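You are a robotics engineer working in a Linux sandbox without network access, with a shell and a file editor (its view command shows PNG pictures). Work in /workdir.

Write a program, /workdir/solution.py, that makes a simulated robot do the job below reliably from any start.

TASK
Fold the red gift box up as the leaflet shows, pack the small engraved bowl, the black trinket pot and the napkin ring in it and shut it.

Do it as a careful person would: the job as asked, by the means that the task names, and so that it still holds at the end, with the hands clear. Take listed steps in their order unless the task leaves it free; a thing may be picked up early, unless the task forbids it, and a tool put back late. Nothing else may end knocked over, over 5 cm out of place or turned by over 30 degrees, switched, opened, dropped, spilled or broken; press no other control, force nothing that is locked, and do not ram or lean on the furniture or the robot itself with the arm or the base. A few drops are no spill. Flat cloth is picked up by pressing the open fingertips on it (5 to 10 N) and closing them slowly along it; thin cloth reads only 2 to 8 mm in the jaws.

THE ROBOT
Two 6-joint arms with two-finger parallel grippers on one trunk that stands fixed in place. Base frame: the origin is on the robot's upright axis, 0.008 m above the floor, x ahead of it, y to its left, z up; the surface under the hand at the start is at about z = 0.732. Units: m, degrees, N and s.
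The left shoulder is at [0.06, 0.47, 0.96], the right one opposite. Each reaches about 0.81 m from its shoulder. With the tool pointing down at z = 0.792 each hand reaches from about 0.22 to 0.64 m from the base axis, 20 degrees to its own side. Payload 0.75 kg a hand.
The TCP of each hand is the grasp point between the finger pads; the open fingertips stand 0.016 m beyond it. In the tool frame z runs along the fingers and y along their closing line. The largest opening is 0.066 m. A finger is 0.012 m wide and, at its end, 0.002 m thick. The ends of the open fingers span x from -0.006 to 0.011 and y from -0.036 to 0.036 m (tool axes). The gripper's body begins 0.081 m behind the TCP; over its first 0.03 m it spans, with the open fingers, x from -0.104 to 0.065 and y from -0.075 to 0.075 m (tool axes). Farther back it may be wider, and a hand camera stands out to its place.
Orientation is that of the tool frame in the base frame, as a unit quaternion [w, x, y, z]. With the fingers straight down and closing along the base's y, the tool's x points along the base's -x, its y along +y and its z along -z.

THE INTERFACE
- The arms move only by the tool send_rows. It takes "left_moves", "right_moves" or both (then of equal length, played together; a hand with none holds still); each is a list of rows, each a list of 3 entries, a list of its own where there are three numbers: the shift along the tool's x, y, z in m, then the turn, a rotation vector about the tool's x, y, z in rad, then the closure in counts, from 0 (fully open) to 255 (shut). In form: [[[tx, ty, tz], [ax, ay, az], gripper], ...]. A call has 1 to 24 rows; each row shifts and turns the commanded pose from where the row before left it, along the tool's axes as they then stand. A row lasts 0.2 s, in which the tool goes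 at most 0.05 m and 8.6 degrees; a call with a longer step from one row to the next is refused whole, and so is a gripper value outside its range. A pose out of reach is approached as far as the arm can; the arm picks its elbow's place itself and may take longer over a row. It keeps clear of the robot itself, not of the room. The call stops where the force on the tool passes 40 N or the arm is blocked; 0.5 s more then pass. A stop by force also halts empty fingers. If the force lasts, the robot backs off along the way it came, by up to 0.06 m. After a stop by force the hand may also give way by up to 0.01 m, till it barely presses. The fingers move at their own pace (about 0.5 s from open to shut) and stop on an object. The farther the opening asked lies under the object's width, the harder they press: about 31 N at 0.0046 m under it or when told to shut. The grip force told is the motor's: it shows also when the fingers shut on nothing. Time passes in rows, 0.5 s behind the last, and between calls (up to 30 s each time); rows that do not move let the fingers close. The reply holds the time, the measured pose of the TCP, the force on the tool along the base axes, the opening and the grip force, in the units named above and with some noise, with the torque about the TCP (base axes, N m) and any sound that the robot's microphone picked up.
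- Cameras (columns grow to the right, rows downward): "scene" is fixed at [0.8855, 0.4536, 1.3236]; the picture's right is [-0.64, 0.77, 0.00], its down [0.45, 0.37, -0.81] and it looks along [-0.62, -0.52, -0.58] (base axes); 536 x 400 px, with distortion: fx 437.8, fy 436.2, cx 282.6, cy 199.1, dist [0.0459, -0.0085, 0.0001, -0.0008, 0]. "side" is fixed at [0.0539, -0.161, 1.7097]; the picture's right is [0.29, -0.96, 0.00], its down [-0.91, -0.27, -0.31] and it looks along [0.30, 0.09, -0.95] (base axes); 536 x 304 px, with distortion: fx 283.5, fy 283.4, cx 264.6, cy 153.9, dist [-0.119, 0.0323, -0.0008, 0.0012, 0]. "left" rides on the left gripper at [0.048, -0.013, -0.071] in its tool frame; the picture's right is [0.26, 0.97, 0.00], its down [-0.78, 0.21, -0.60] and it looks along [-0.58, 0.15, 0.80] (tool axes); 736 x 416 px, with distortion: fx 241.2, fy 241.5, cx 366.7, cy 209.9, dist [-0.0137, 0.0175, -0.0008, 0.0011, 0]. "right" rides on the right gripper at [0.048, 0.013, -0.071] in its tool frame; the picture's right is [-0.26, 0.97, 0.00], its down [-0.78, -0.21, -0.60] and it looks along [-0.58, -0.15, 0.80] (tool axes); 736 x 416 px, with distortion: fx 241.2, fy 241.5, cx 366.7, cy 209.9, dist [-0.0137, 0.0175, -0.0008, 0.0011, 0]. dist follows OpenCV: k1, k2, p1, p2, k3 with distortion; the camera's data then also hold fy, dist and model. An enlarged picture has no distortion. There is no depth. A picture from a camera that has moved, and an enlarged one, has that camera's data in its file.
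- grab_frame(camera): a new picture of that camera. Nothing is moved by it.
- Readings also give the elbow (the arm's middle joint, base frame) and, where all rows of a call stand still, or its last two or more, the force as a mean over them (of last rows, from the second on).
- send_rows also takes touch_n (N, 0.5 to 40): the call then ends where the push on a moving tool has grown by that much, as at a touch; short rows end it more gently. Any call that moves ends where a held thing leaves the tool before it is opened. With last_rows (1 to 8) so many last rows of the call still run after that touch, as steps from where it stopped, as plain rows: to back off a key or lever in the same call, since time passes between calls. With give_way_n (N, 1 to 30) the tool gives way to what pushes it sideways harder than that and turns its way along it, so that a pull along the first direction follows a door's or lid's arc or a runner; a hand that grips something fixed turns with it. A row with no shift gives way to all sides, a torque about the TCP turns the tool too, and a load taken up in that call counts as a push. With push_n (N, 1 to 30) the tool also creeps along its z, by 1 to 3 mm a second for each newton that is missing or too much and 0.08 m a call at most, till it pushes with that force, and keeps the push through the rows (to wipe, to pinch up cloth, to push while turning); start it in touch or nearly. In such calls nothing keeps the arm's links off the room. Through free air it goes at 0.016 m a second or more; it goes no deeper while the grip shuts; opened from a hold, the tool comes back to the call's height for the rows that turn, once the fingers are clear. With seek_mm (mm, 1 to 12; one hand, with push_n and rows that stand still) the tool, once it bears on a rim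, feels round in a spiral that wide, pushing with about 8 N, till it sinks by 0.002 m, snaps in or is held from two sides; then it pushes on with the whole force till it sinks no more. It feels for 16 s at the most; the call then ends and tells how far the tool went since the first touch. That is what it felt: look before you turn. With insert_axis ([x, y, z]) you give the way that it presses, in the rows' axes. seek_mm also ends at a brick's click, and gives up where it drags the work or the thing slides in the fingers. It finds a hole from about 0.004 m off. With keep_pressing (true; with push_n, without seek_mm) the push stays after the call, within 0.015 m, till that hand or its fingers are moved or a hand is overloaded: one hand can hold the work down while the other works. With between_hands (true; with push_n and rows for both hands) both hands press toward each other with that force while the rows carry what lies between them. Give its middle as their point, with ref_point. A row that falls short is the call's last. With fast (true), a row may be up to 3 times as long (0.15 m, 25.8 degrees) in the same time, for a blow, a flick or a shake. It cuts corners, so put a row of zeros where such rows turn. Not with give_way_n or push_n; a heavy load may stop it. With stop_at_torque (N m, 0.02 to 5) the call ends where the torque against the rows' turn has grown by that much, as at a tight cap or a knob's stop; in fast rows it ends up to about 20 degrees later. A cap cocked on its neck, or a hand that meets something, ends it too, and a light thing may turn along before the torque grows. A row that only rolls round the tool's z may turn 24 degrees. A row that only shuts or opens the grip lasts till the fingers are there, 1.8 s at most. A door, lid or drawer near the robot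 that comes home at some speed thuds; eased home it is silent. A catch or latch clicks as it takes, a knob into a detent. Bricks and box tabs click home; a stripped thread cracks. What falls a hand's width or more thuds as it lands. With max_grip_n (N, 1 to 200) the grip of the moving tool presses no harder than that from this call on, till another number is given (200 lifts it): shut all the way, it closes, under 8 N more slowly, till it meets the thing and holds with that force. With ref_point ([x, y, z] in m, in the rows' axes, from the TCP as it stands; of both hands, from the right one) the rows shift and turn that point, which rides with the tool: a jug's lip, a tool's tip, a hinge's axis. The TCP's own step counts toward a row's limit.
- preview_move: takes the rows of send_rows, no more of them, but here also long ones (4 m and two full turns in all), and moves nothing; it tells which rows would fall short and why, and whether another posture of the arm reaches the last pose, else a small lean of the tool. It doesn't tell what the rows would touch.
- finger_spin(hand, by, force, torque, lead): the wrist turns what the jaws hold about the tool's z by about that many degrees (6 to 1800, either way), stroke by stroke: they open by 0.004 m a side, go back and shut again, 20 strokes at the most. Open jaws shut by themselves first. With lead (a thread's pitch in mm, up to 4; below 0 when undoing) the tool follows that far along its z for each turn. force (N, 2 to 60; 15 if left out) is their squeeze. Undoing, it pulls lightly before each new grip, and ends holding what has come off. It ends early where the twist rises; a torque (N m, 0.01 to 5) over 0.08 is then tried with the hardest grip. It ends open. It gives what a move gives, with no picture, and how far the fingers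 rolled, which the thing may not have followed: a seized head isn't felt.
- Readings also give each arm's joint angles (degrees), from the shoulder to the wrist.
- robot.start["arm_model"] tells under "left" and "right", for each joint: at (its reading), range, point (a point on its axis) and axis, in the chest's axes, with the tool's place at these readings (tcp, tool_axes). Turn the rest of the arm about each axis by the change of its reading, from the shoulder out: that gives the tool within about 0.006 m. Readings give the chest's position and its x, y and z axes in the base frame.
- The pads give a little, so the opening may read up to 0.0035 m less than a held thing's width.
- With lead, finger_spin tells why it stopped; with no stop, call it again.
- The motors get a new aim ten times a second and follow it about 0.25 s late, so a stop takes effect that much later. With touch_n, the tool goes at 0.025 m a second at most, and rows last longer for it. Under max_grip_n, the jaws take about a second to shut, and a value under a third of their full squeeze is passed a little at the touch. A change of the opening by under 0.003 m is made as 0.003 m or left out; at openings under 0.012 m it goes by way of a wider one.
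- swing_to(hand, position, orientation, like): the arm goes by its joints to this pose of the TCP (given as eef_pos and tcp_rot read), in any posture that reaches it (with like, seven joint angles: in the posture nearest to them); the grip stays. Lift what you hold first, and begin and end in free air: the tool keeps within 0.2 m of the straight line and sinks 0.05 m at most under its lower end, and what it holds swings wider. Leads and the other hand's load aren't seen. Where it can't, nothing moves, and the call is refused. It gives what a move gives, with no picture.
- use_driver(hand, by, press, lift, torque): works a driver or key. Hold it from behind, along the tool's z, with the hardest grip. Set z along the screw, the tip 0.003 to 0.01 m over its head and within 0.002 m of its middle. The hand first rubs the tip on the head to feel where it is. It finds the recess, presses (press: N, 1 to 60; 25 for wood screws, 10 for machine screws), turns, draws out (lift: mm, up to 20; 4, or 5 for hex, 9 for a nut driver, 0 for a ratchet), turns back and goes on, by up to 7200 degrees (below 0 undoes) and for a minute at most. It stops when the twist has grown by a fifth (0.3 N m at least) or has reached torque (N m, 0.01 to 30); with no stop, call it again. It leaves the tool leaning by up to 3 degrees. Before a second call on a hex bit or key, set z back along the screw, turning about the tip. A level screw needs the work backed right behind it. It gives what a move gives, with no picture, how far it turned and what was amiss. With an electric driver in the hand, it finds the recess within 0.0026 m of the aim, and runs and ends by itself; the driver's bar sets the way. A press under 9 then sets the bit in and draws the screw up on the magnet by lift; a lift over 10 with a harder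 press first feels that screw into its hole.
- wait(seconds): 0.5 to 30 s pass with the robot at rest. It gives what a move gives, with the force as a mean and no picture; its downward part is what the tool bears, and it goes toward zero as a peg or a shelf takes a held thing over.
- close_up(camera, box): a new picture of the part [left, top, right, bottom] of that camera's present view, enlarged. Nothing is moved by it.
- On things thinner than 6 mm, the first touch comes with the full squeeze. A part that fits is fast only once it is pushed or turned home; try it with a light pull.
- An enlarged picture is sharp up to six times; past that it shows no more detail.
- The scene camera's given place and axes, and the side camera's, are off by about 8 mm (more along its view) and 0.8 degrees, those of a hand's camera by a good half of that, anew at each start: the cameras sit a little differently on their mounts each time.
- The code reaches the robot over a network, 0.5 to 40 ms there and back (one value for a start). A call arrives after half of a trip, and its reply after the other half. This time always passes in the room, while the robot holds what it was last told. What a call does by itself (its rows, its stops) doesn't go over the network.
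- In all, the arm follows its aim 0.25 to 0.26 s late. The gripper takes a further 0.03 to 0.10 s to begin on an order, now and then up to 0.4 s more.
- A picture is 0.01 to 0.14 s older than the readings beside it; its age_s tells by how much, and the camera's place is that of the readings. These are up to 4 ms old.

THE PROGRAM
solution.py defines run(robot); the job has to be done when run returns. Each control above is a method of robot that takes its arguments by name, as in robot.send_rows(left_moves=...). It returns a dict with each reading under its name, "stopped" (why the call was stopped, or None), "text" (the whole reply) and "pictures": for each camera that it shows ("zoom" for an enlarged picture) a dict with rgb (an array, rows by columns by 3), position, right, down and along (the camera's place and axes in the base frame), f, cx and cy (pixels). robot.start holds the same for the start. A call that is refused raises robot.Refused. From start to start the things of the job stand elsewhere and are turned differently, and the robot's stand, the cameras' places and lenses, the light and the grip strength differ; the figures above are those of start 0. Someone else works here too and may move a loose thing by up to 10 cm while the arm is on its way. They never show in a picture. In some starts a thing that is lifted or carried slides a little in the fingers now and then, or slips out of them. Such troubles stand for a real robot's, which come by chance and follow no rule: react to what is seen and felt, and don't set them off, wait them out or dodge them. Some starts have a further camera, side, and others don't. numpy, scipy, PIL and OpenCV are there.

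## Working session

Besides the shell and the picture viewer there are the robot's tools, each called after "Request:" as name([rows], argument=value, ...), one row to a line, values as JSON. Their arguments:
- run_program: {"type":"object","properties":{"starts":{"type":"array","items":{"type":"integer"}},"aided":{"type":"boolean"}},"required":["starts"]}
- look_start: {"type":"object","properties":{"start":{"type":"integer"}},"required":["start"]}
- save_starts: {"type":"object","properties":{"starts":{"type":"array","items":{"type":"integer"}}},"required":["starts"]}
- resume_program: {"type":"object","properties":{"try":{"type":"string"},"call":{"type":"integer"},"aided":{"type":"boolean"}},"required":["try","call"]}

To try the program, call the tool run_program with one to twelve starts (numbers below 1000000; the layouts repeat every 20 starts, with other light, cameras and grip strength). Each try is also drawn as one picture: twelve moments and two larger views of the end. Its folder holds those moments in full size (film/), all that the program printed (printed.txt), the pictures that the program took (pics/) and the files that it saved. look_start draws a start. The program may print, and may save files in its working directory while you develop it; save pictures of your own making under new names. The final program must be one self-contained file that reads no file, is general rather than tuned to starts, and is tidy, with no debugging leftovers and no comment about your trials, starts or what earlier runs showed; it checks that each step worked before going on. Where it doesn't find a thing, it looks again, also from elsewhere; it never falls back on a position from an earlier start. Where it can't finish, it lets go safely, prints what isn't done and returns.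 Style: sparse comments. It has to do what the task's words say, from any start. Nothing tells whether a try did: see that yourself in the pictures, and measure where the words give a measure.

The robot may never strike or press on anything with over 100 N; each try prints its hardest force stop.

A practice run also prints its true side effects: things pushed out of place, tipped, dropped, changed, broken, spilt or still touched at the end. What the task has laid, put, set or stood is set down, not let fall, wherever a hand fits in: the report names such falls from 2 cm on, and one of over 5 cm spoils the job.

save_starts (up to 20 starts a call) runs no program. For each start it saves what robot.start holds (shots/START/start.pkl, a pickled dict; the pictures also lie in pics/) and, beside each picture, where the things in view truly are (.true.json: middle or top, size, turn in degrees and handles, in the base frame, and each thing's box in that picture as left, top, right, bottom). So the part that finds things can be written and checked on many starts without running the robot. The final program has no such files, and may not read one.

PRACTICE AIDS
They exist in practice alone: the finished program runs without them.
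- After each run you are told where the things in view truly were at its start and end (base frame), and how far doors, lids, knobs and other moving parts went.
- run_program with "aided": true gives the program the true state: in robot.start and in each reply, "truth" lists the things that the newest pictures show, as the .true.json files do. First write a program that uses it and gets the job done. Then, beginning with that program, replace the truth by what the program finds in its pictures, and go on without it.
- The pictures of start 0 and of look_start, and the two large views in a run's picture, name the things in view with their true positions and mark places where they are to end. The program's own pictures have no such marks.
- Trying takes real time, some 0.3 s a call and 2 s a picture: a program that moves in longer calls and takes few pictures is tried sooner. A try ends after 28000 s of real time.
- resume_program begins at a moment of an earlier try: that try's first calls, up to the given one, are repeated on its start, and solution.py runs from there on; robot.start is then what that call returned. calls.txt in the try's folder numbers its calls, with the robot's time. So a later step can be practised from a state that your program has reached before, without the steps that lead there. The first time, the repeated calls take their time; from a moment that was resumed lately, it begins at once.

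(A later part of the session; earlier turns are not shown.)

```bash
cd /workdir && ls && wc -l src/*.py tools/*.py && cat b build.py
```

```text
b
build.py
pics
runs
shots
solution.py
src
start0
tools
  102 src/a_geom.py
   86 src/b_model.py
   42 src/c_vision.py
  177 src/d_arm.py
  129 src/dev.py
   49 src/e0.py
   62 src/e1.py
   19 src/e2.py
  188 src/e_track.py
  284 src/g_hands.py
   31 src/x.py
   24 src/x_close.py
   42 src/x_lid.py
   19 tools/cal1.py
   31 tools/cal2.py
   14 tools/cal3.py
   65 tools/dry.py
   51 tools/flatfit.py
   26 tools/lag.py
   23 tools/lag2.py
   23 tools/lay.py
   12 tools/mont.py
   15 tools/plot.py
   20 tools/top.py
   16 tools/top2.py
 1550 total
#!/bin/sh
cd /workdir && python3 build.py a_geom b_model c_vision d_arm e_track g_hands dev x && python3 tools/dry.py "$@"
import sys,re
out=[]
for f in sys.argv[1:]:
    t=open(f'/workdir/src/{f}.py').read()
    t=''.join(l for l in t.splitlines(True) if 'BUILD-DROP' not in l).strip('\n')
    out.append(t)
open('/workdir/solution.py','w').write('\n\n\n'.join(out)+'\n')
compile(open('/workdir/solution.py').read(),'s','exec')
```

```bash
cd /workdir && cat src/a_geom.py src/b_model.py src/c_vision.py src/d_arm.py
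```

```text
import math
import re

import cv2
import numpy as np
from scipy.spatial.transform import Rotation

HANDS = ("left", "right")
X, Y, Z = np.eye(3)


def unit(v):
    v = np.asarray(v, float)
    return v / np.linalg.norm(v)


def rot(w):
    return cv2.Rodrigues(np.asarray(w, float))[0]


def rotvec(R):
    return Rotation.from_matrix(R).as_rotvec()


def turn(axis, degrees):
    return rot(np.asarray(axis, float) * math.radians(degrees))


def pose(R=None, p=(0, 0, 0)):
    T = np.eye(4)
    if R is not None:
        T[:3, :3] = R
    T[:3, 3] = p
    return T


def inv(T):
    return pose(T[:3, :3].T, -T[:3, :3].T @ T[:3, 3])


def apply(T, points):
    return np.asarray(points, float) @ T[:3, :3].T + T[:3, 3]


def twist(x):
    return pose(rot(x[3:6]), x[:3])


def about(point, axis, degrees):
    R = turn(axis, degrees)
    return pose(R, point - R @ point)


def between(A, B, s):
    R = A[:3, :3] @ rot(s * rotvec(A[:3, :3].T @ B[:3, :3]))
    return pose(R, A[:3, 3] + s * (B[:3, 3] - A[:3, 3]))


def gap(A, B):
    """Distance (m) and angle (degrees) between two poses."""
    return (np.linalg.norm(A[:3, 3] - B[:3, 3]),
            math.degrees(np.linalg.norm(rotvec(A[:3, :3].T @ B[:3, :3]))))


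class Chain:
    """Kinematics of one arm in the base frame; angles in degrees."""

    def __init__(self, model, chest):
        real = [i for i, a in enumerate(model["axis"]) if np.linalg.norm(a) > 0.5]
        self.real = real
        self.at = np.array(model["at"], float)[real]
        self.range = np.array(model["range"], float)[real]
        self.point = np.array(model["point"], float)[real] + chest
        self.axis = np.array([unit(model["axis"][i]) for i in real])
        U, _, V = np.linalg.svd(np.array(model["tool_axes"], float).T)
        self.tool = pose(U @ V, np.array(model["tcp"]) + chest)

    def links(self, q):
        T, points, axes = np.eye(4), [], []
        for p, a, d in zip(self.point, self.axis, q - self.at):
            points.append(T[:3, :3] @ p + T[:3, 3])
            axes.append(T[:3, :3] @ a)
            T = T @ about(p, a, d)
        return T @ self.tool, np.array(points), np.array(axes)

    def fk(self, q):
        return self.links(q)[0]

    def jacobian(self, q):
        T, points, axes = self.links(q)
        return T, np.vstack([np.cross(axes, T[:3, 3] - points).T, axes.T])

    def ik(self, goal, q):
        q = np.array(q, float)
        for _ in range(40):
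            T, J = self.jacobian(q)
            e = np.r_[goal[:3, 3] - T[:3, 3], rotvec(goal[:3, :3] @ T[:3, :3].T)]
            if np.abs(e).max() < 2e-5:
                return q, True
            step = np.degrees(np.linalg.solve(J.T @ J + 1e-5 * np.eye(6), J.T @ e))
            q = np.clip(q + step * min(1.0, 20 / np.abs(step).max()), *self.range.T)
        return q, False
from a_geom import *  # BUILD-DROP


# The blank in its own frame: x toward the far side wall, y toward the lid, z up, origin mid-floor.
CARD = 0.0032
HALF_X, HALF_Y, WALL = 0.0965, 0.0865, 0.0532


def mirrored(half):
    return half + [(-x, y) for x, y in reversed(half)]


def blank_panels():
    """name: (parent, hinge point, hinge axis, outline); outlines in mm."""
    panels = {
        "floor": (None, (0, 0), X, mirrored([(96.5, -86.5), (96.5, 86.5)])),
        "front": ("floor", (0, -86.5), -X, mirrored([(96.5, -86.5), (98, -93), (98, -139.7)])),
        "top": ("front", (0, -139.7), -X, mirrored([(93.4, -139.7), (93.2, -146.3)])),
        "inner": ("top", (0, -146.3), -X, mirrored(
            [(93.2, -146.3), (90.3, -195.8), (70.7, -195.8), (68.2, -198.7), (37.9, -198.7), (35, -195.8)])),
        "back": ("floor", (0, 86.5), X, mirrored([(97, 86.5), (97, 139.7)])),
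        "lid": ("back", (0, 139.7), X, mirrored(
            [(93.7, 139.7), (93.7, 145.3), (92, 145.3), (92, 296), (93.7, 296), (93.7, 303.2)])),
        "tuck": ("lid", (0, 303.2), X, mirrored([(88, 303.2), (76.3, 347.6)])),
    }
    for tag, s in (("far", 1), ("near", -1)):
        def flip(points, t=1):
            return [(s * x, t * y) for x, y in points]
        ear = [(100, 83.2), (100, 142.2), (137.3, 142.2), (147.6, 122.4), (147.6, 83.2)]
        wing = [(92, 145.3), (101.6, 146.7), (110.2, 152.2), (120, 162.8), (129, 176.4), (138, 194.5),
                (138, 277.7), (93.7, 296), (92, 296)]
        side = [(96.5, -83.2), (149.7, -83.2), (149.7, 83.2), (96.5, 83.2)]
        panels[tag + "_side"] = ("floor", (s * 96.5, 0), -s * Y, flip(side))
        panels[tag + "_front_ear"] = (tag + "_side", (0, -83.2), -X, flip(ear, -1))
        panels[tag + "_back_ear"] = (tag + "_side", (0, 83.2), X, flip(ear))
        panels[tag + "_wing"] = ("lid", (s * 92, 0), -s * Y, flip(wing))
    return {k: (parent, np.array([*hinge, 0.0]) / 1000, axis, np.array(outline, float) / 1000)
            for k, (parent, hinge, axis, outline) in panels.items()}


PANELS = blank_panels()
NAMES = list(PANELS)
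FOLDS = NAMES[1:]
SLOTS = [np.array([(s * 35, -82.5), (s * 71.6, -82.5), (s * 71.6, -77.5), (s * 35, -77.5)]) / 1000 for s in (1, -1)]


def inside(polygon, points):
    x, y = points[:, :1], points[:, 1:2]
    (x0, y0), (x1, y1) = polygon.T, np.roll(polygon, -1, 0).T
    crosses = ((y0 > y) != (y1 > y)) & (x < x0 + (y - y0) * (x1 - x0) / (y1 - y0 + 1e-12))
    return crosses.sum(1) % 2 == 1


def cut_samples(step=0.004):
    """Points along the cut edges of the flat blank: panel number, point, outward normal."""
    owner, points, normals = [], [], []
    rings = [(i, PANELS[k][3], 1) for i, k in enumerate(NAMES)] + [(0, s, -1) for s in SLOTS]
    for i, ring, sense in rings:
        for a, b in zip(ring, np.roll(ring, -1, 0)):
            count = int(np.linalg.norm(b - a) / step)
            if count < 2:
                continue
            p = a + (b - a) * ((np.arange(count) + 0.5) / count)[:, None]
            n = unit([b[1] - a[1], a[0] - b[0]])
            if inside(ring, p[:1] + 1e-4 * n)[0] == (sense > 0):
                n = -n
            joined = np.zeros(count, bool)
            for j, k in enumerate(NAMES):
                if j != i:
                    joined |= inside(PANELS[k][3], p + 5e-4 * n)
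            for q in p[~joined]:
                owner.append(i)
                points.append([*q, 0.0])
                normals.append([*n, 0.0])
    return np.array(owner), np.array(points), np.array(normals)


CUT_OWNER, CUT_POINT, CUT_NORMAL = cut_samples()


def panel_poses(frame, angles):
    poses = {"floor": frame}
    for k in FOLDS:
        parent, hinge, axis, _ = PANELS[k]
        poses[k] = poses[parent] @ about(hinge, axis, angles.get(k, 0.0))
    return poses
from b_model import *  # BUILD-DROP


class View:
    """One picture with its lens and the camera pose that was read with it."""

    def __init__(self, picture):
        self.rgb = picture["rgb"]
        self.height, self.width = self.rgb.shape[:2]
        self.f = np.array([picture["f"], picture.get("fy", picture["f"])])
        self.centre = np.array([picture["cx"], picture["cy"]])
        self.dist = np.array(picture.get("dist", np.zeros(5)), float)
        U, _, V = np.linalg.svd(np.array([picture["right"], picture["down"], picture["along"]]).T)
        self.read = pose(U @ V, picture["position"])
        self.smooth = cv2.GaussianBlur(self.rgb.astype(np.float32), (0, 0), 0.8)
        r, g, b = np.moveaxis(self.smooth, 2, 0)
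        self.redness = r - np.maximum(g, b)

    def pixels(self, points):
        """Pixels of points given in the camera's frame."""
        p = points[:, :2] / np.maximum(points[:, 2:], 1e-3)
        x, y = p.T
        r2 = np.minimum(x * x + y * y, 4.0)
        k1, k2, p1, p2, k3 = self.dist
        radial = 1 + r2 * (k1 + r2 * (k2 + r2 * k3))
        bent = np.c_[x * radial + 2 * p1 * x * y + p2 * (r2 + 2 * x * x),
                     y * radial + p1 * (r2 + 2 * y * y) + 2 * p2 * x * y]
        return bent * self.f + self.centre

    def rays(self, pixels):
        K = np.array([[self.f[0], 0, self.centre[0]], [0, self.f[1], self.centre[1]], [0, 0, 1]])
        p = cv2.undistortPoints(np.asarray(pixels, np.float64).reshape(-1, 1, 2), K, self.dist)[:, 0]
        return np.c_[p, np.ones(len(p))]

    def within(self, pixels, margin=2):
        x, y = pixels[..., 0], pixels[..., 1]
        return (x > margin) & (y > margin) & (x < self.width - 1 - margin) & (y < self.height - 1 - margin)


def sample(image, pixels):
    pixels = pixels.astype(np.float32)
    return cv2.remap(image, pixels[..., 0], pixels[..., 1], cv2.INTER_LINEAR, borderMode=cv2.BORDER_REPLICATE)
from c_vision import *  # BUILD-DROP


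TIP = np.array([0.0025, 0.0, 0.016])
OPEN = 0.066
WRIST, REACH = 0.2, 0.56
# Per joint: stiffness (N m per degree), friction's play (degrees), and play and sag per N m of weight borne.
STIFFNESS = np.array([3.0, 4.2, 3.5, 0.6, 0.8, 0.5])
PLAY = np.array([0.165, 0.46, 0.39, 0.17, 0.21, 0.22])
LOADED_PLAY = np.array([0, 0.1, 0, 0, 0, 0])
SAG = np.array([0, 0.21, 0.08, 0.5, 0.3, 0])


class Failed(Exception):
    pass


def tool(tip, along, jaw, offset=0.0):
    """Tool pose with the fingers along `along`, closing along `jaw`, and the tip point `offset` up the jaw at `tip`."""
    z = unit(along)
    y = unit(jaw - z * (np.asarray(jaw) @ z))
    R = np.c_[np.cross(y, z), y, z]
    return pose(R, np.asarray(tip) - R @ (TIP + offset * Y))


def read_pose(reply, hand):
    w, x, y, z = reply[hand + "_tcp_rot"]
    return pose(Rotation.from_quat([x, y, z, w]).as_matrix(), reply[hand + "_eef_pos"])


class Arm:
    """One arm: the motors' readings, their calibration and the pose last commanded."""

    def __init__(self, start, hand):
        self.hand = hand
        self.chain = Chain(start["arm_model"][hand], np.array(start["chest position"]))
        self.shoulder = self.chain.point[1]
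        self.offsets = np.zeros(6)
        self.nominal_mount = inv(self.chain.tool) @ View(start["pictures"][hand]).read
        self.mount = self.nominal_mount.copy()
        self.update(start)
        self.command = read_pose(start, hand)
        self.aim = self.q.copy()
        self.lead = np.zeros(6)
        self.opening = OPEN
        self.press = np.zeros(3)
        self.weight = np.zeros(3)

    def update(self, reply):
        joints = np.array(reply[self.hand + "_joint angles"], float)[self.chain.real]
        self.q = self.chain.ik(read_pose(reply, self.hand), joints)[0]
        self.width = reply[self.hand + "_width"]
        self.force = np.array(reply[self.hand + "_force"])

    @property
    def pose(self):
        return self.chain.fk(self.q + self.offsets)

    @property
    def goal(self):
        return self.chain.fk(self.aim + self.offsets)

    def joints(self, T, seed=None):
        q, ok = self.chain.ik(T, (self.aim if seed is None else seed) + self.offsets)
        return q - self.offsets, ok and q[2] > 17

    def loads(self, q):
        """Joint torques from the arm's weight, and per newton pushed at the fingertip."""
        T, points, axes = self.chain.links(q)
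        elbow, wrist = points[2], points[4]
        masses = [(1, 0.8, 0.7 * elbow + 0.3 * points[1]), (2, 0.32, 0.65 * elbow + 0.35 * wrist),
                  (3, 0.41, 0.15 * elbow + 0.85 * wrist), (4, 0.12, wrist + 0.045 * T[:3, 2]),
                  (5, 0.6, apply(T, [-0.012, 0, -0.1]))]
        weight = sum(9.81 * mass * (np.cross(Z, place - points) * axes).sum(1) * (np.arange(6) <= link)
                     for link, mass, place in masses)
        return weight, np.cross(axes, apply(T, TIP) - points)

    def lead_to(self, T, force):
        """The command that brings the tool to T, each joint led through its friction, and presses with `force`."""
        q, ok = self.joints(T)
        if not ok:
            raise Failed(f"the {self.hand} arm can't reach {np.round(T[:3, 3], 3)}")
        self.lead = np.clip(self.lead + (q - self.aim) / 0.08, -1, 1)
        self.aim = q
        weight, levers = self.loads(q)
        return self.chain.fk(q + self.lead * (PLAY + LOADED_PLAY * np.abs(weight)) - SAG * weight
                             + levers @ force / STIFFNESS)

    @property
    def felt(self):
        """The force that the fingertip exerts, from how far the joints trail their command."""
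        weight, levers = self.loads(self.q)
        trail = self.chain.ik(self.command, self.q)[0] - self.q + SAG * weight
        play = PLAY + LOADED_PLAY * np.abs(weight)
        return np.linalg.lstsq(levers / (STIFFNESS * play)[:, None], trail / play, rcond=None)[0]


class Step:
    """A waypoint of one hand; what is left out stays as it was."""

    def __init__(self, T=None, opening=None, force=None, speed=0.025):
        self.T, self.opening, self.force, self.speed = T, opening, force, speed


class Mover:
    def __init__(self, robot):
        self.robot = robot
        self.arms = {hand: Arm(robot.start, hand) for hand in HANDS}
        self.left, self.right = self.arms.values()

    def took(self, reply):
        self.reply = reply
        for arm in self.arms.values():
            arm.update(reply)
        return reply

    def swing(self, arm, T):
        q, _ = arm.joints(T, arm.q)
        command = arm.chain.fk(q)
        x, y, z, w = Rotation.from_matrix(command[:3, :3]).as_quat()
        like = np.zeros(7)
        like[arm.chain.real] = q
        self.took(self.robot.swing_to(hand=arm.hand, position=command[:3, 3].tolist(), orientation=[w, x, y, z],
                                      like=like.tolist()))
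        arm.command, arm.aim, arm.lead, arm.press = command, arm.q.copy(), np.zeros(6), np.zeros(3)

    def play(self, plans, sliding=True, **options):
        """Run the hands through their lists of steps, side by side; `sliding` lets card pass between the fingers."""
        track = []
        for i in range(max(map(len, plans.values()))):
            legs = {}
            for arm, steps in plans.items():
                step = steps[i] if i < len(steps) else Step()
                start = arm.goal
                legs[arm] = (start, start if step.T is None else step.T, arm.opening,
                             arm.opening if step.opening is None else step.opening, arm.press,
                             arm.press if step.force is None else np.asarray(step.force, float), step.speed)
            count = max(max(1, math.ceil(gap(a, b)[0] / speed), math.ceil(gap(a, b)[1] / min(7, 500 * speed)))
                        for a, b, *_, speed in legs.values())
            for s in np.arange(1, count + 1) / count:
                track.append({})
                for arm, (a, b, open0, open1, press0, press1, _) in legs.items():
                    arm.opening, arm.press = open0 + s * (open1 - open0), press0 + s * (press1 - press0)
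                    track[-1][arm] = arm.lead_to(between(a, b, s), arm.press), arm.opening
        while track:
            track = self.send(track, options)
            stop = self.reply["stopped"]
            if stop and not (sliding and "left the tool" in stop) or "out of reach" in self.reply["text"]:
                raise Failed(stop or "a pose was out of reach")

    def send(self, track, options):
        """Send as much of a track of commands as one call takes, and return the part that didn't run."""
        rows, done, counts = {arm: [] for arm in track[0]}, 0, []
        while done < len(track) and len(counts) < 24:
            counts.append(done)
            ways = [gap(arm.command, T) for arm, (T, _) in track[done].items()]
            parts = max(math.ceil(max(distance / 0.049, angle / 8.4, 1e-9)) for distance, angle in ways)
            for arm, (T, opening) in track[done].items():
                there = between(arm.command, T, 1 / parts)
                row, arm.command = inv(arm.command) @ there, there
                rows[arm].append([row[:3, 3].tolist(), rotvec(row[:3, :3]).tolist(), round(255 * (1 - opening / OPEN))])
            done += parts == 1
        reply = self.took(self.robot.send_rows(**{arm.hand + "_moves": r for arm, r in rows.items()}, **options))
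        if reply["stopped"]:
            for arm in rows:
                arm.command = read_pose(reply, arm.hand)
            row = re.search(r"row (\d+)", reply["stopped"])
            done = counts[int(row[1]) - 1] + 1 if row else done
        return track[done:]

    def go(self, arm, *steps, **options):
        self.play({arm: [s if isinstance(s, Step) else Step(s) for s in steps]}, **options)

    def shot(self, camera, box=None):
        reply = self.robot.close_up(camera=camera, box=box) if box else self.robot.grab_frame(camera=camera)
        self.last_picture = reply
        return Shot(next(iter(reply["pictures"].values())), camera, self.arms.get(camera))
```

```bash
cd /workdir && cat src/e_track.py src/dev.py
```

```text
from d_arm import *  # BUILD-DROP


ANCESTRY = np.zeros((len(NAMES), len(FOLDS)))
for _i, _k in enumerate(NAMES):
    while _k != "floor":
        ANCESTRY[_i, FOLDS.index(_k)] = 1
        _k = PANELS[_k][0]


def first_hit(poses, origin, points):
    """For the ray to each point, where it first meets the card (1 at the point itself, inf if nowhere)."""
    nearest = np.full(len(points), np.inf)
    for k, T in poses.items():
        o, d = apply(inv(T), origin), (points - origin) @ T[:3, :3]
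        s = (math.copysign(CARD / 2, o[2]) - o[2]) / (d[:, 2] + 1e-12)
        flat = o[:2] + s[:, None] * d[:, :2]
        hit = (s > 0) & inside(PANELS[k][3], flat)
        if k == "floor":
            hit &= ~(inside(SLOTS[0], flat) | inside(SLOTS[1], flat))
        nearest[hit] = np.minimum(nearest[hit], s[hit])
    return nearest


class Shot:
    def __init__(self, picture, camera, arm=None):
        self.view, self.camera, self.arm = View(picture), camera, arm
        if arm:
            self.q = arm.chain.ik(self.view.read @ inv(arm.nominal_mount), arm.q)[0]
        view = self.view
        dull = (view.redness < 0.35 * view.smooth[..., 0]) & (view.smooth.max(2) < 90) | (view.smooth.max(2) < 60)
        dark = cv2.morphologyEx(dull.astype(np.uint8), cv2.MORPH_OPEN, np.ones((9, 9), np.uint8))
        self.hidden = cv2.dilate(dark, np.ones((5, 5), np.uint8)).astype(np.float32)


def find_edges(shot, cam, poses, reach):
    """Match the visible cut edges with red borders in the picture, up to `reach` pixels off."""
    view, eye = shot.view, cam[:3, 3]
    T = np.array([poses[k] for k in NAMES])[CUT_OWNER]
    mid = np.einsum("nij,nj->ni", T[:, :3, :3], CUT_POINT) + T[:, :3, 3]
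    out = np.einsum("nij,nj->ni", T[:, :3, :3], CUT_NORMAL)
    facing = ((eye - mid) * T[:, :3, 2]).sum(1) / np.linalg.norm(eye - mid, axis=1)
    local = CUT_POINT + np.outer(np.sign(facing) * CARD / 2, Z)
    P = mid + T[:, :3, 2] * local[:, 2:]
    to_cam = inv(cam)
    seen = apply(to_cam, P)
    px = view.pixels(seen)
    ok = view.within(px) & (seen[:, 2] > 0.03) & (np.abs(facing) > 0.1)
    owner, local, P, out, px, T, depth = (a[ok] for a in (CUT_OWNER, local, P, out, px, T, seen[:, 2]))
    if len(P) == 0:
        return owner, local, px, px, 0
    tangent = view.pixels(apply(to_cam, P + 1e-4 * np.cross(T[:, :3, 2], out))) - px
    n = np.c_[tangent[:, 1], -tangent[:, 0]] / (np.linalg.norm(tangent, axis=1)[:, None] + 1e-12)
    outward = ((view.pixels(apply(to_cam, P + 1e-4 * out)) - px) * n).sum(1) / 1e-4
    n *= np.sign(outward)[:, None]
    per_pixel = out / np.maximum(np.abs(outward), 1.0)[:, None]
    ok = first_hit(poses, eye, P - 0.5 * per_pixel) > 1 - 0.002 / depth
    clear = np.isinf(first_hit(poses, eye, P + max(2.0, 0.5 * reach) * per_pixel))
    ray = (eye - P) / np.linalg.norm(eye - P, axis=1)[:, None]
    rim = CARD * (ray * out).sum(1) * view.f[0] / depth > 1.5
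    ok &= clear | (rim & (reach <= 6))
    ok &= sample(shot.hidden, px[None])[0] < 0.5
    owner, local, px, n = owner[ok], local[ok], px[ok], n[ok]
    if len(px) == 0:
        return owner, local, px, n, 0
    s = np.arange(-reach - 1, reach + 1.01, 0.5)
    line = px[:, None] + n[:, None] * s[None, :, None]
    profile = sample(view.redness, line)
    drop = profile[:, :-4] - profile[:, 4:]
    drop[(sample(shot.hidden, line)[:, 2:-2] > 0.1) | ~view.within(line)[:, 2:-2]] = 0
    best = np.argmax(drop * (1 - 0.3 * (s[2:-2] / reach) ** 2), 1)
    i, k = np.arange(len(best)), np.clip(best, 1, drop.shape[1] - 2)
    a, b, c = drop[i, k - 1], drop[i, k], drop[i, k + 1]
    found = (b > 14) & (k == best) & (np.minimum(a, c) > 0)
    shift = s[2:-2][k] + 0.5 * np.clip(0.5 * (a - c) / (a - 2 * b + c - 1e-6), -1, 1)
    return owner[found], local[found], (px + n * shift[:, None])[found], n[found], len(px)


def edge_residuals(view, cam, poses, match):
    """Pixel distances of the matches, their points, and the gradient with respect to each point."""
    owner, local, target, n = match[:4]
    T = np.array([poses[k] for k in NAMES])[owner]
    P = np.einsum("nij,nj->ni", T[:, :3, :3], local) + T[:, :3, 3]
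    to_cam = inv(cam)
    r = ((view.pixels(apply(to_cam, P)) - target) * n).sum(1)
    g = np.array([((view.pixels(apply(to_cam, P + 1e-5 * e)) - target) * n).sum(1) - r for e in np.eye(3)]).T / 1e-5
    return r, P, g


def by_motion(P, g, T):
    """Change of the residuals as their points move by a twist in the frame T."""
    return np.c_[g @ T[:3, :3], np.cross(P - T[:3, 3], g) @ T[:3, :3]]


def by_turns(P, g, points, axes):
    return np.einsum("nji,ni->nj", np.cross(axes[None], P[:, None] - points[None]), g) * math.pi / 180


def robust(r, floor=0.5):
    scale = max(floor, 1.5 * np.median(np.abs(r)))
    return 1 / (scale * (1 + (r / (1.5 * scale)) ** 2)) ** 2


def fit_fingers(view, arm):
    """The camera's place on the hand, from the outline of the open fingers: a twist and its information matrix."""
    lines = [((7.5, 1.85, 16), (0.2, 0.445, -1), (1, 0.5, 0.4), 3, 30), ((7.5, 0, 16), (-1, 0, 0), (0, -1, 1), 2, 8),
             ((-2.5, 0, 16), (-0.34, 0.1, -1), (-1, -1, 0.2), 3, 30)]
    rows = np.array([[(np.array(p) + t * np.array(d)) / 1000 + arm.width / 2 * Y, d, out]
                     for p, d, out, a, b in lines for t in np.linspace(a, b, 10)])
    P, along, out = np.moveaxis(np.vstack([rows, rows * [1, -1, 1]]), 1, 0)
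    x, prior = np.zeros(6), np.eye(6) / 0.005 ** 2
    for reach in (35, 25, 15, 8, 4, 3):
        cam = arm.nominal_mount @ twist(x)
        px, ahead, beside, *moved = (view.pixels(apply(inv(cam), P + 1e-5 * d)) for d in (0, along, out, X, Y, Z))
        n = (ahead - px)[:, ::-1] * [1, -1]
        n *= (np.sign(((beside - px) * n).sum(1)) / np.linalg.norm(n, axis=1))[:, None]
        s = np.arange(-reach - 1, reach + 1.01, 0.25)
        profile = sample(view.smooth[..., 0], px[:, None] + n[:, None] * s[None, :, None])
        rise = profile[:, 8:] - profile[:, :-8]
        best = (rise / (profile[:, :-8] + 20) if reach > 6 else rise).argmax(1)
        ok = rise[np.arange(len(best)), best] > 12
        r = -s[4:-4][best][ok]
        J = -by_motion(P, np.array([((m - px) * n).sum(1) for m in moved]).T / 1e-5, cam)[ok]
        step = np.zeros(6)
        for _ in range(8):
            w = robust(r + J @ step, 0.3)
            H = J.T @ (J * w[:, None]) + prior
            step = -np.linalg.solve(H, J.T @ (w * r) + prior @ x)
        x += step
    return x, np.linalg.inv(np.linalg.inv(H) * 4 + np.diag([2e-4] * 3 + [5e-4] * 3) ** 2)


def calibrate(shots, arms, frame, fixed, reaches=(40, 30, 20, 12, 8, 5, 3, 3, 2)):
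    """Fit the flat blank's place, the joints' offsets and the cameras' mounts to all the shots at once."""
    spread = [0.05, 0.05, 0.03, 1e-4, 1e-4, 0.3]
    first = {}
    for name in [*HANDS, *fixed]:
        first[name] = len(spread)
        spread += [0.02] * 6 + [0.7, 0.6, 0.7, 2.5, 2.0, 2.0] if name in HANDS else [0.01] * 3 + [0.012] * 3
    spread = np.array(spread)
    x = np.zeros(len(spread))
    for hand, arm in arms.items():
        mount = inv(arm.nominal_mount) @ arm.mount
        x[first[hand]:first[hand] + 12] = np.r_[mount[:3, 3], rotvec(mount[:3, :3]), arm.offsets]
    for name, T in fixed.items():
        x[first[name]:first[name] + 6] = np.r_[T[:3, 3], rotvec(T[:3, :3])]
    slack = np.diag(1 / np.array([3e-4] * 3 + [1e-3] * 3) ** 2)

    def camera(shot):
        i = first[shot.camera]
        if not shot.arm:
            return shot.view.read @ twist(x[i:i + 6]), None, None
        T, points, axes = shot.arm.chain.links(shot.q + x[i + 6:i + 12])
        return T @ shot.arm.nominal_mount @ twist(x[i:i + 6]), points, axes

    for reach in reaches:
        poses = panel_poses(frame @ twist(x[:6]), {})
        matches = [find_edges(shot, camera(shot)[0], poses, reach) for shot in shots]
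        for _ in range(3):
            poses = panel_poses(frame @ twist(x[:6]), {})
            H, b, errors = np.diag(1 / spread ** 2), x / spread ** 2, []
            for hand, arm in arms.items():
                own, (mount, sure) = slice(first[hand], first[hand] + 6), arm.seen_mount
                H[own, own] += sure
                b[own] += sure @ (x[own] - mount)
            for shot, match in zip(shots, matches):
                if len(match[0]) < 20:
                    errors.append(np.inf)
                    continue
                cam, points, axes = camera(shot)
                r, P, g = edge_residuals(shot.view, cam, poses, match)
                i, J = first[shot.camera], np.zeros((len(r), len(x)))
                J[:, :6] = by_motion(P, g, poses["floor"])
                J[:, i:i + 6] = own = -by_motion(P, g, cam)
                if shot.arm:
                    J[:, i + 6:i + 12] = -by_turns(P, g, points, axes)
                w = robust(r) / 3
                link = J.T @ (own * w[:, None]) @ np.linalg.inv(own.T @ (own * w[:, None]) + slack)
                H += J.T @ (J * w[:, None]) - link @ own.T @ (J * w[:, None])
                b += J.T @ (w * r) - link @ own.T @ (w * r)
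                errors.append(np.median(np.abs(r)))
            x -= np.linalg.solve(H, b)
    for hand, arm in arms.items():
        i = first[hand]
        arm.mount, arm.offsets = arm.nominal_mount @ twist(x[i:i + 6]), x[i + 6:i + 12].copy()
    for name in fixed:
        fixed[name] = twist(x[first[name]:first[name] + 6])
    return frame @ twist(x[:6]), np.array(errors)
from g_hands import *  # BUILD-DROP
import pickle
np.set_printoptions(precision=1, suppress=True, linewidth=200)
DOWN=np.diag([-1.,1,-1])
SHORT={'front wall':'F','wall top':'T','inner wall':'I','back wall':'B','lid':'L','lid flap':'K','left side':'nS','right side':'fS','left front ear':'nFE','right front ear':'fFE','left back ear':'nBE','right back ear':'fBE','left lid wing':'nW','right lid wing':'fW'}
def tdict(truth): return {x['name'].replace('red gift box','').strip():x for x in truth}
def trueframe(truth):
    T=tdict(truth)
    return pose(turn(Z,T['']['yaw']),T['']['centre'])
def tstr(truth,all=False):
    T=tdict(truth or [])
    s=' '.join(f"{SHORT[k]}={x['now']:.0f}" for k,x in T.items() if k in SHORT and (all or abs(x['now'])>0.5))
    if '' in T: s+=f" box{[round(c*1000) for c in T['']['centre']]} y{T['']['yaw']:.0f} t{T['']['tilt']}"
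    return s
class Dev(Hands):
    n=0
    clicks=0
    dry=False
    def say(s,tag,*arms):
        if s.dry: return
        out=''
        for a in arms:
            P=inv(s.frame)@a.pose; G=inv(s.frame)@a.goal
            out+=f" {a.hand[0]} tip{(apply(P,TIP+getattr(a,'side',0)*a.width/2*Y)*1000)} err{(apply(P,TIP)-apply(G,TIP))*1000} F{np.round(a.felt).astype(int)}{np.linalg.norm(a.force):.0f} w{a.width*1000:.0f}"
        print(tag,out.replace('  ',' '),'|',s.changes(),flush=True)
    def changes(s):
        now=tstr(s.reply.get('truth'),True).replace(', ',',').replace('] y',']y').replace(' t','t').split(); old=getattr(s,'told',{})
        key=lambda w:w.split('=')[0][:3] if '=' in w else 'box'
        out=[w for w in now if old.get(key(w),key(w)+'=0')!=w.replace('=-0','=0')]; s.told={**old,**{key(w):w.replace('=-0','=0') for w in now}}
        return ' '.join(sorted(out))
    def snap(s,tag,p=(0,0,0),size=0.3,cam='scene'):
        if s.dry: return
        if cam in HANDS: sh=s.shot(cam)
        else:
            v=View(s.robot.start['pictures'][cam]) if not hasattr(s,'views') else s.views[cam]
            c=apply(inv(v.read),apply(s.frame,[p])); px=v.pixels(c)[0]; w=size/c[0,2]*v.f[0]/2; h=w*v.height/v.width
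            x0=min(max(0,px[0]-w),v.width-2*w); y0=min(max(0,px[1]-h),v.height-2*h)
            sh=s.shot(cam,[int(x0),int(y0),int(x0+2*w),int(y0+2*h)])
        im=sh.view.rgb[...,::-1].copy(); cv2.putText(im,str(tag),(5,22),0,.7,(0,255,255),2)
        cv2.imwrite(f's{s.n:03d}.jpg',im); s.n+=1
        return sh
    def took(s,reply):
        for l in reply['text'].splitlines():
            if any(w in l.lower() for w in('sound','heard','click','thud','crack','microph')): print('SOUND',l[:150]); s.clicks+=1
        if reply['stopped']: print('STOP',reply['stopped'][:90])
        return super().took(reply)
    def trace(s,t):
        if not s.dry: print(t,end=' ')
    def note(s,tag,*arms): s.say(tag,*arms)
    def see(s):
        T=tdict(s.reply['truth'])
        if '' in T:
            s.frame=s.gauge@trueframe(s.reply['truth']); s.frame[2,3]=s.z0
        for k,x in T.items():
            if k in LONG: s.angles[LONG[k]]=x['now']
    def keep(s,name):
        if s.dry: return
        d={k:v for k,v in s.__dict__.items() if k not in('robot','last_picture','reply','left','right')}; d['truth']=s.reply.get('truth')
        pickle.dump(freeze(d),open(name+'.pkl','wb')); print('KEEP',name,s.robot.calls)
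    def B(s,T): return s.frame@T
    def calib(s):
        s.frame=trueframe(s.robot.start['truth']); c=s.frame[:3,3]; shots=[]
        for h,a in s.arms.items(): a.seen_mount=fit_fingers(View(s.robot.start['pictures'][h]),a); a.mount=a.nominal_mount@twist(a.seen_mount[0])
        for a,sg in((s.left,1),(s.right,-1)): s.swing(a,pose(turn(Z,-45*sg)@DOWN,[0.3,0.3*sg,0.98]))
        for a,sg in((s.right,-1),(s.left,1)):
            for yaw,lean,dy,hz in ((-90,20,.16,.2),(-30,15,.06,.2),(20,15,.1,.16),(-140,15,.08,.15),(-70,35,.1,.12),(-60,0,.15,.16)):
                p=c+[-0.02,sg*dy,hz]; d=unit((p-a.shoulder)*[1,1,0])
                for extra in range(0,60,5):
                    T=pose(turn(np.cross(d,Z),lean+extra)@turn(Z,yaw*sg)@DOWN,p)
                    q,ok=a.joints(T)
                    if ok and q[2]>30: break
                s.go(a,Step(T,speed=.04),Step(),Step()); shots.append(s.shot(a.hand))
            s.go(a,Step(pose(turn(Z,-45*sg)@DOWN,[0.3,0.3*sg,0.95]),speed=.04))
        s.frame,err=calibrate(shots,s.arms,s.frame,{})
        print('cal',np.round(err*10),s.frame[:3,3]*1000,s.left.offsets,s.right.offsets)
        s.gauge=s.frame@inv(trueframe(s.robot.start['truth'])); s.z0=s.frame[2,3]; s.angles={k:0. for k in FOLDS}; s.views={k:View(p) for k,p in s.robot.start['pictures'].items()}
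        #print('mounts',[((inv(a.nominal_mount)@a.mount)[:3,3]*1000,a.seen_mount[0][:3]*1000) for a in s.arms.values()])
    def resync(s,*arms):
        for a in arms:
            a.command=read_pose(s.reply,a.hand); a.aim=a.q.copy(); a.lead=np.zeros(6); a.press=np.zeros(3)
    def home(s,*arms):
        for a in arms or (s.left,s.right):
            sg=1 if a is s.left else -1
            s.swing(a,pose(turn(Z,-45*sg)@DOWN,[0.3,0.3*sg,0.98]))
def tipsnap(s,a,tag,side=1,half=62):
    if s.dry: return
    px=s.views[a.hand].pixels(apply(inv(a.mount),[[.0025,side*a.width/2,.016]]))[0]; h=half*416/736
    sh=s.shot(a.hand,[int(px[0]-half),int(px[1]-h),int(px[0]+half),int(px[1]+h)]); im=np.clip(255*(sh.view.rgb[...,::-1]/255.)**.7,0,255).astype('uint8').copy()
    cv2.putText(im,str(tag),(5,32),0,1.1,(0,255,255),2); cv2.imwrite(f's{s.n:03d}.jpg',im); s.n+=1

def ang(s,k):
    T=tdict(s.reply.get('truth') or []); n=[a for a,b in SHORT.items() if b==k][0]
    return T[n]['now'] if n in T else -1

LONG={'front wall':'front','wall top':'top','inner wall':'inner','back wall':'back','lid':'lid','lid flap':'tuck','left side':'near_side','right side':'far_side','left front ear':'near_front_ear','right front ear':'far_front_ear','left back ear':'near_back_ear','right back ear':'far_back_ear','left lid wing':'near_wing','right lid wing':'far_wing'}
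class Counted:
    def __init__(s,r,n=0): s.r=r; s.calls=n; s.start=r.start; s.Refused=r.Refused
    def __getattr__(s,k):
        f=getattr(s.r,k)
        def g(**a): s.calls+=1; return f(**a)
        return g
def freeze(o):
    if type(o).__name__ in('Arm','Chain','View','Shot'): return ('OBJ',type(o).__name__,freeze(o.__dict__))
    if isinstance(o,dict): return {k:freeze(v) for k,v in o.items()}
    return o
def thaw(o):
    if isinstance(o,tuple) and len(o)==3 and isinstance(o[0],str) and o[0]=='OBJ':
        c=globals()[o[1]]; x=c.__new__(c); x.__dict__.update(thaw(o[2])); return x
    if isinstance(o,dict): return {k:thaw(v) for k,v in o.items()}
    return o
def begin(robot,path=None,n=0,cls=None):
    cls=cls or Dev
    if getattr(robot,'dry',False) is True:
        s=robot.s=cls(robot); s.dry=True; s.frame=trueframe(robot.start['truth']); s.gauge=np.eye(4); s.z0=s.frame[2,3]; s.angles={k:0. for k in FOLDS}
        for a,sg in((s.left,1),(s.right,-1)): s.swing(a,pose(turn(Z,-45*sg)@DOWN,[0.3,0.3*sg,0.95]))
        return s
    if not path:
        s=cls(Counted(robot)); s.calib(); s.took(s.robot.wait(seconds=.5)); s.shot('side'); s.reply=dict(s.reply,truth=s.last_picture['truth']); return s
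    import glob
    s=cls.__new__(cls); s.__dict__.update(thaw(pickle.load(open(glob.glob('/workdir/runs/'+path+'.pkl')[0],'rb')))); s.robot=Counted(robot,n); s.reply=dict(robot.start); s.reply.setdefault('truth',s.truth); s.n=0
    s.left,s.right=s.arms['left'],s.arms['right']; s.told={}
    return s
def drag(s,x,y,yaw=None):
    s.see(); F=inv(s.gauge)@s.frame; a=math.degrees(math.atan2(F[1,0],F[0,0]))
    if yaw is not None and abs(yaw-a)>2:
        s.swivel(s.left if (a-yaw)*(F[0,3]-x)<0 else s.right,yaw-a); s.see(); s.say('turned'); s.park(s.left); s.park(s.right); F=inv(s.gauge)@s.frame
    arm=s.slide(np.array([x-F[0,3],y-F[1,3],0])); s.see(); s.say('moved'); return arm
def dwell(s,t,k):
    s.took(s.robot.wait(seconds=t)); print('dwell',t,ang(s,k))
```

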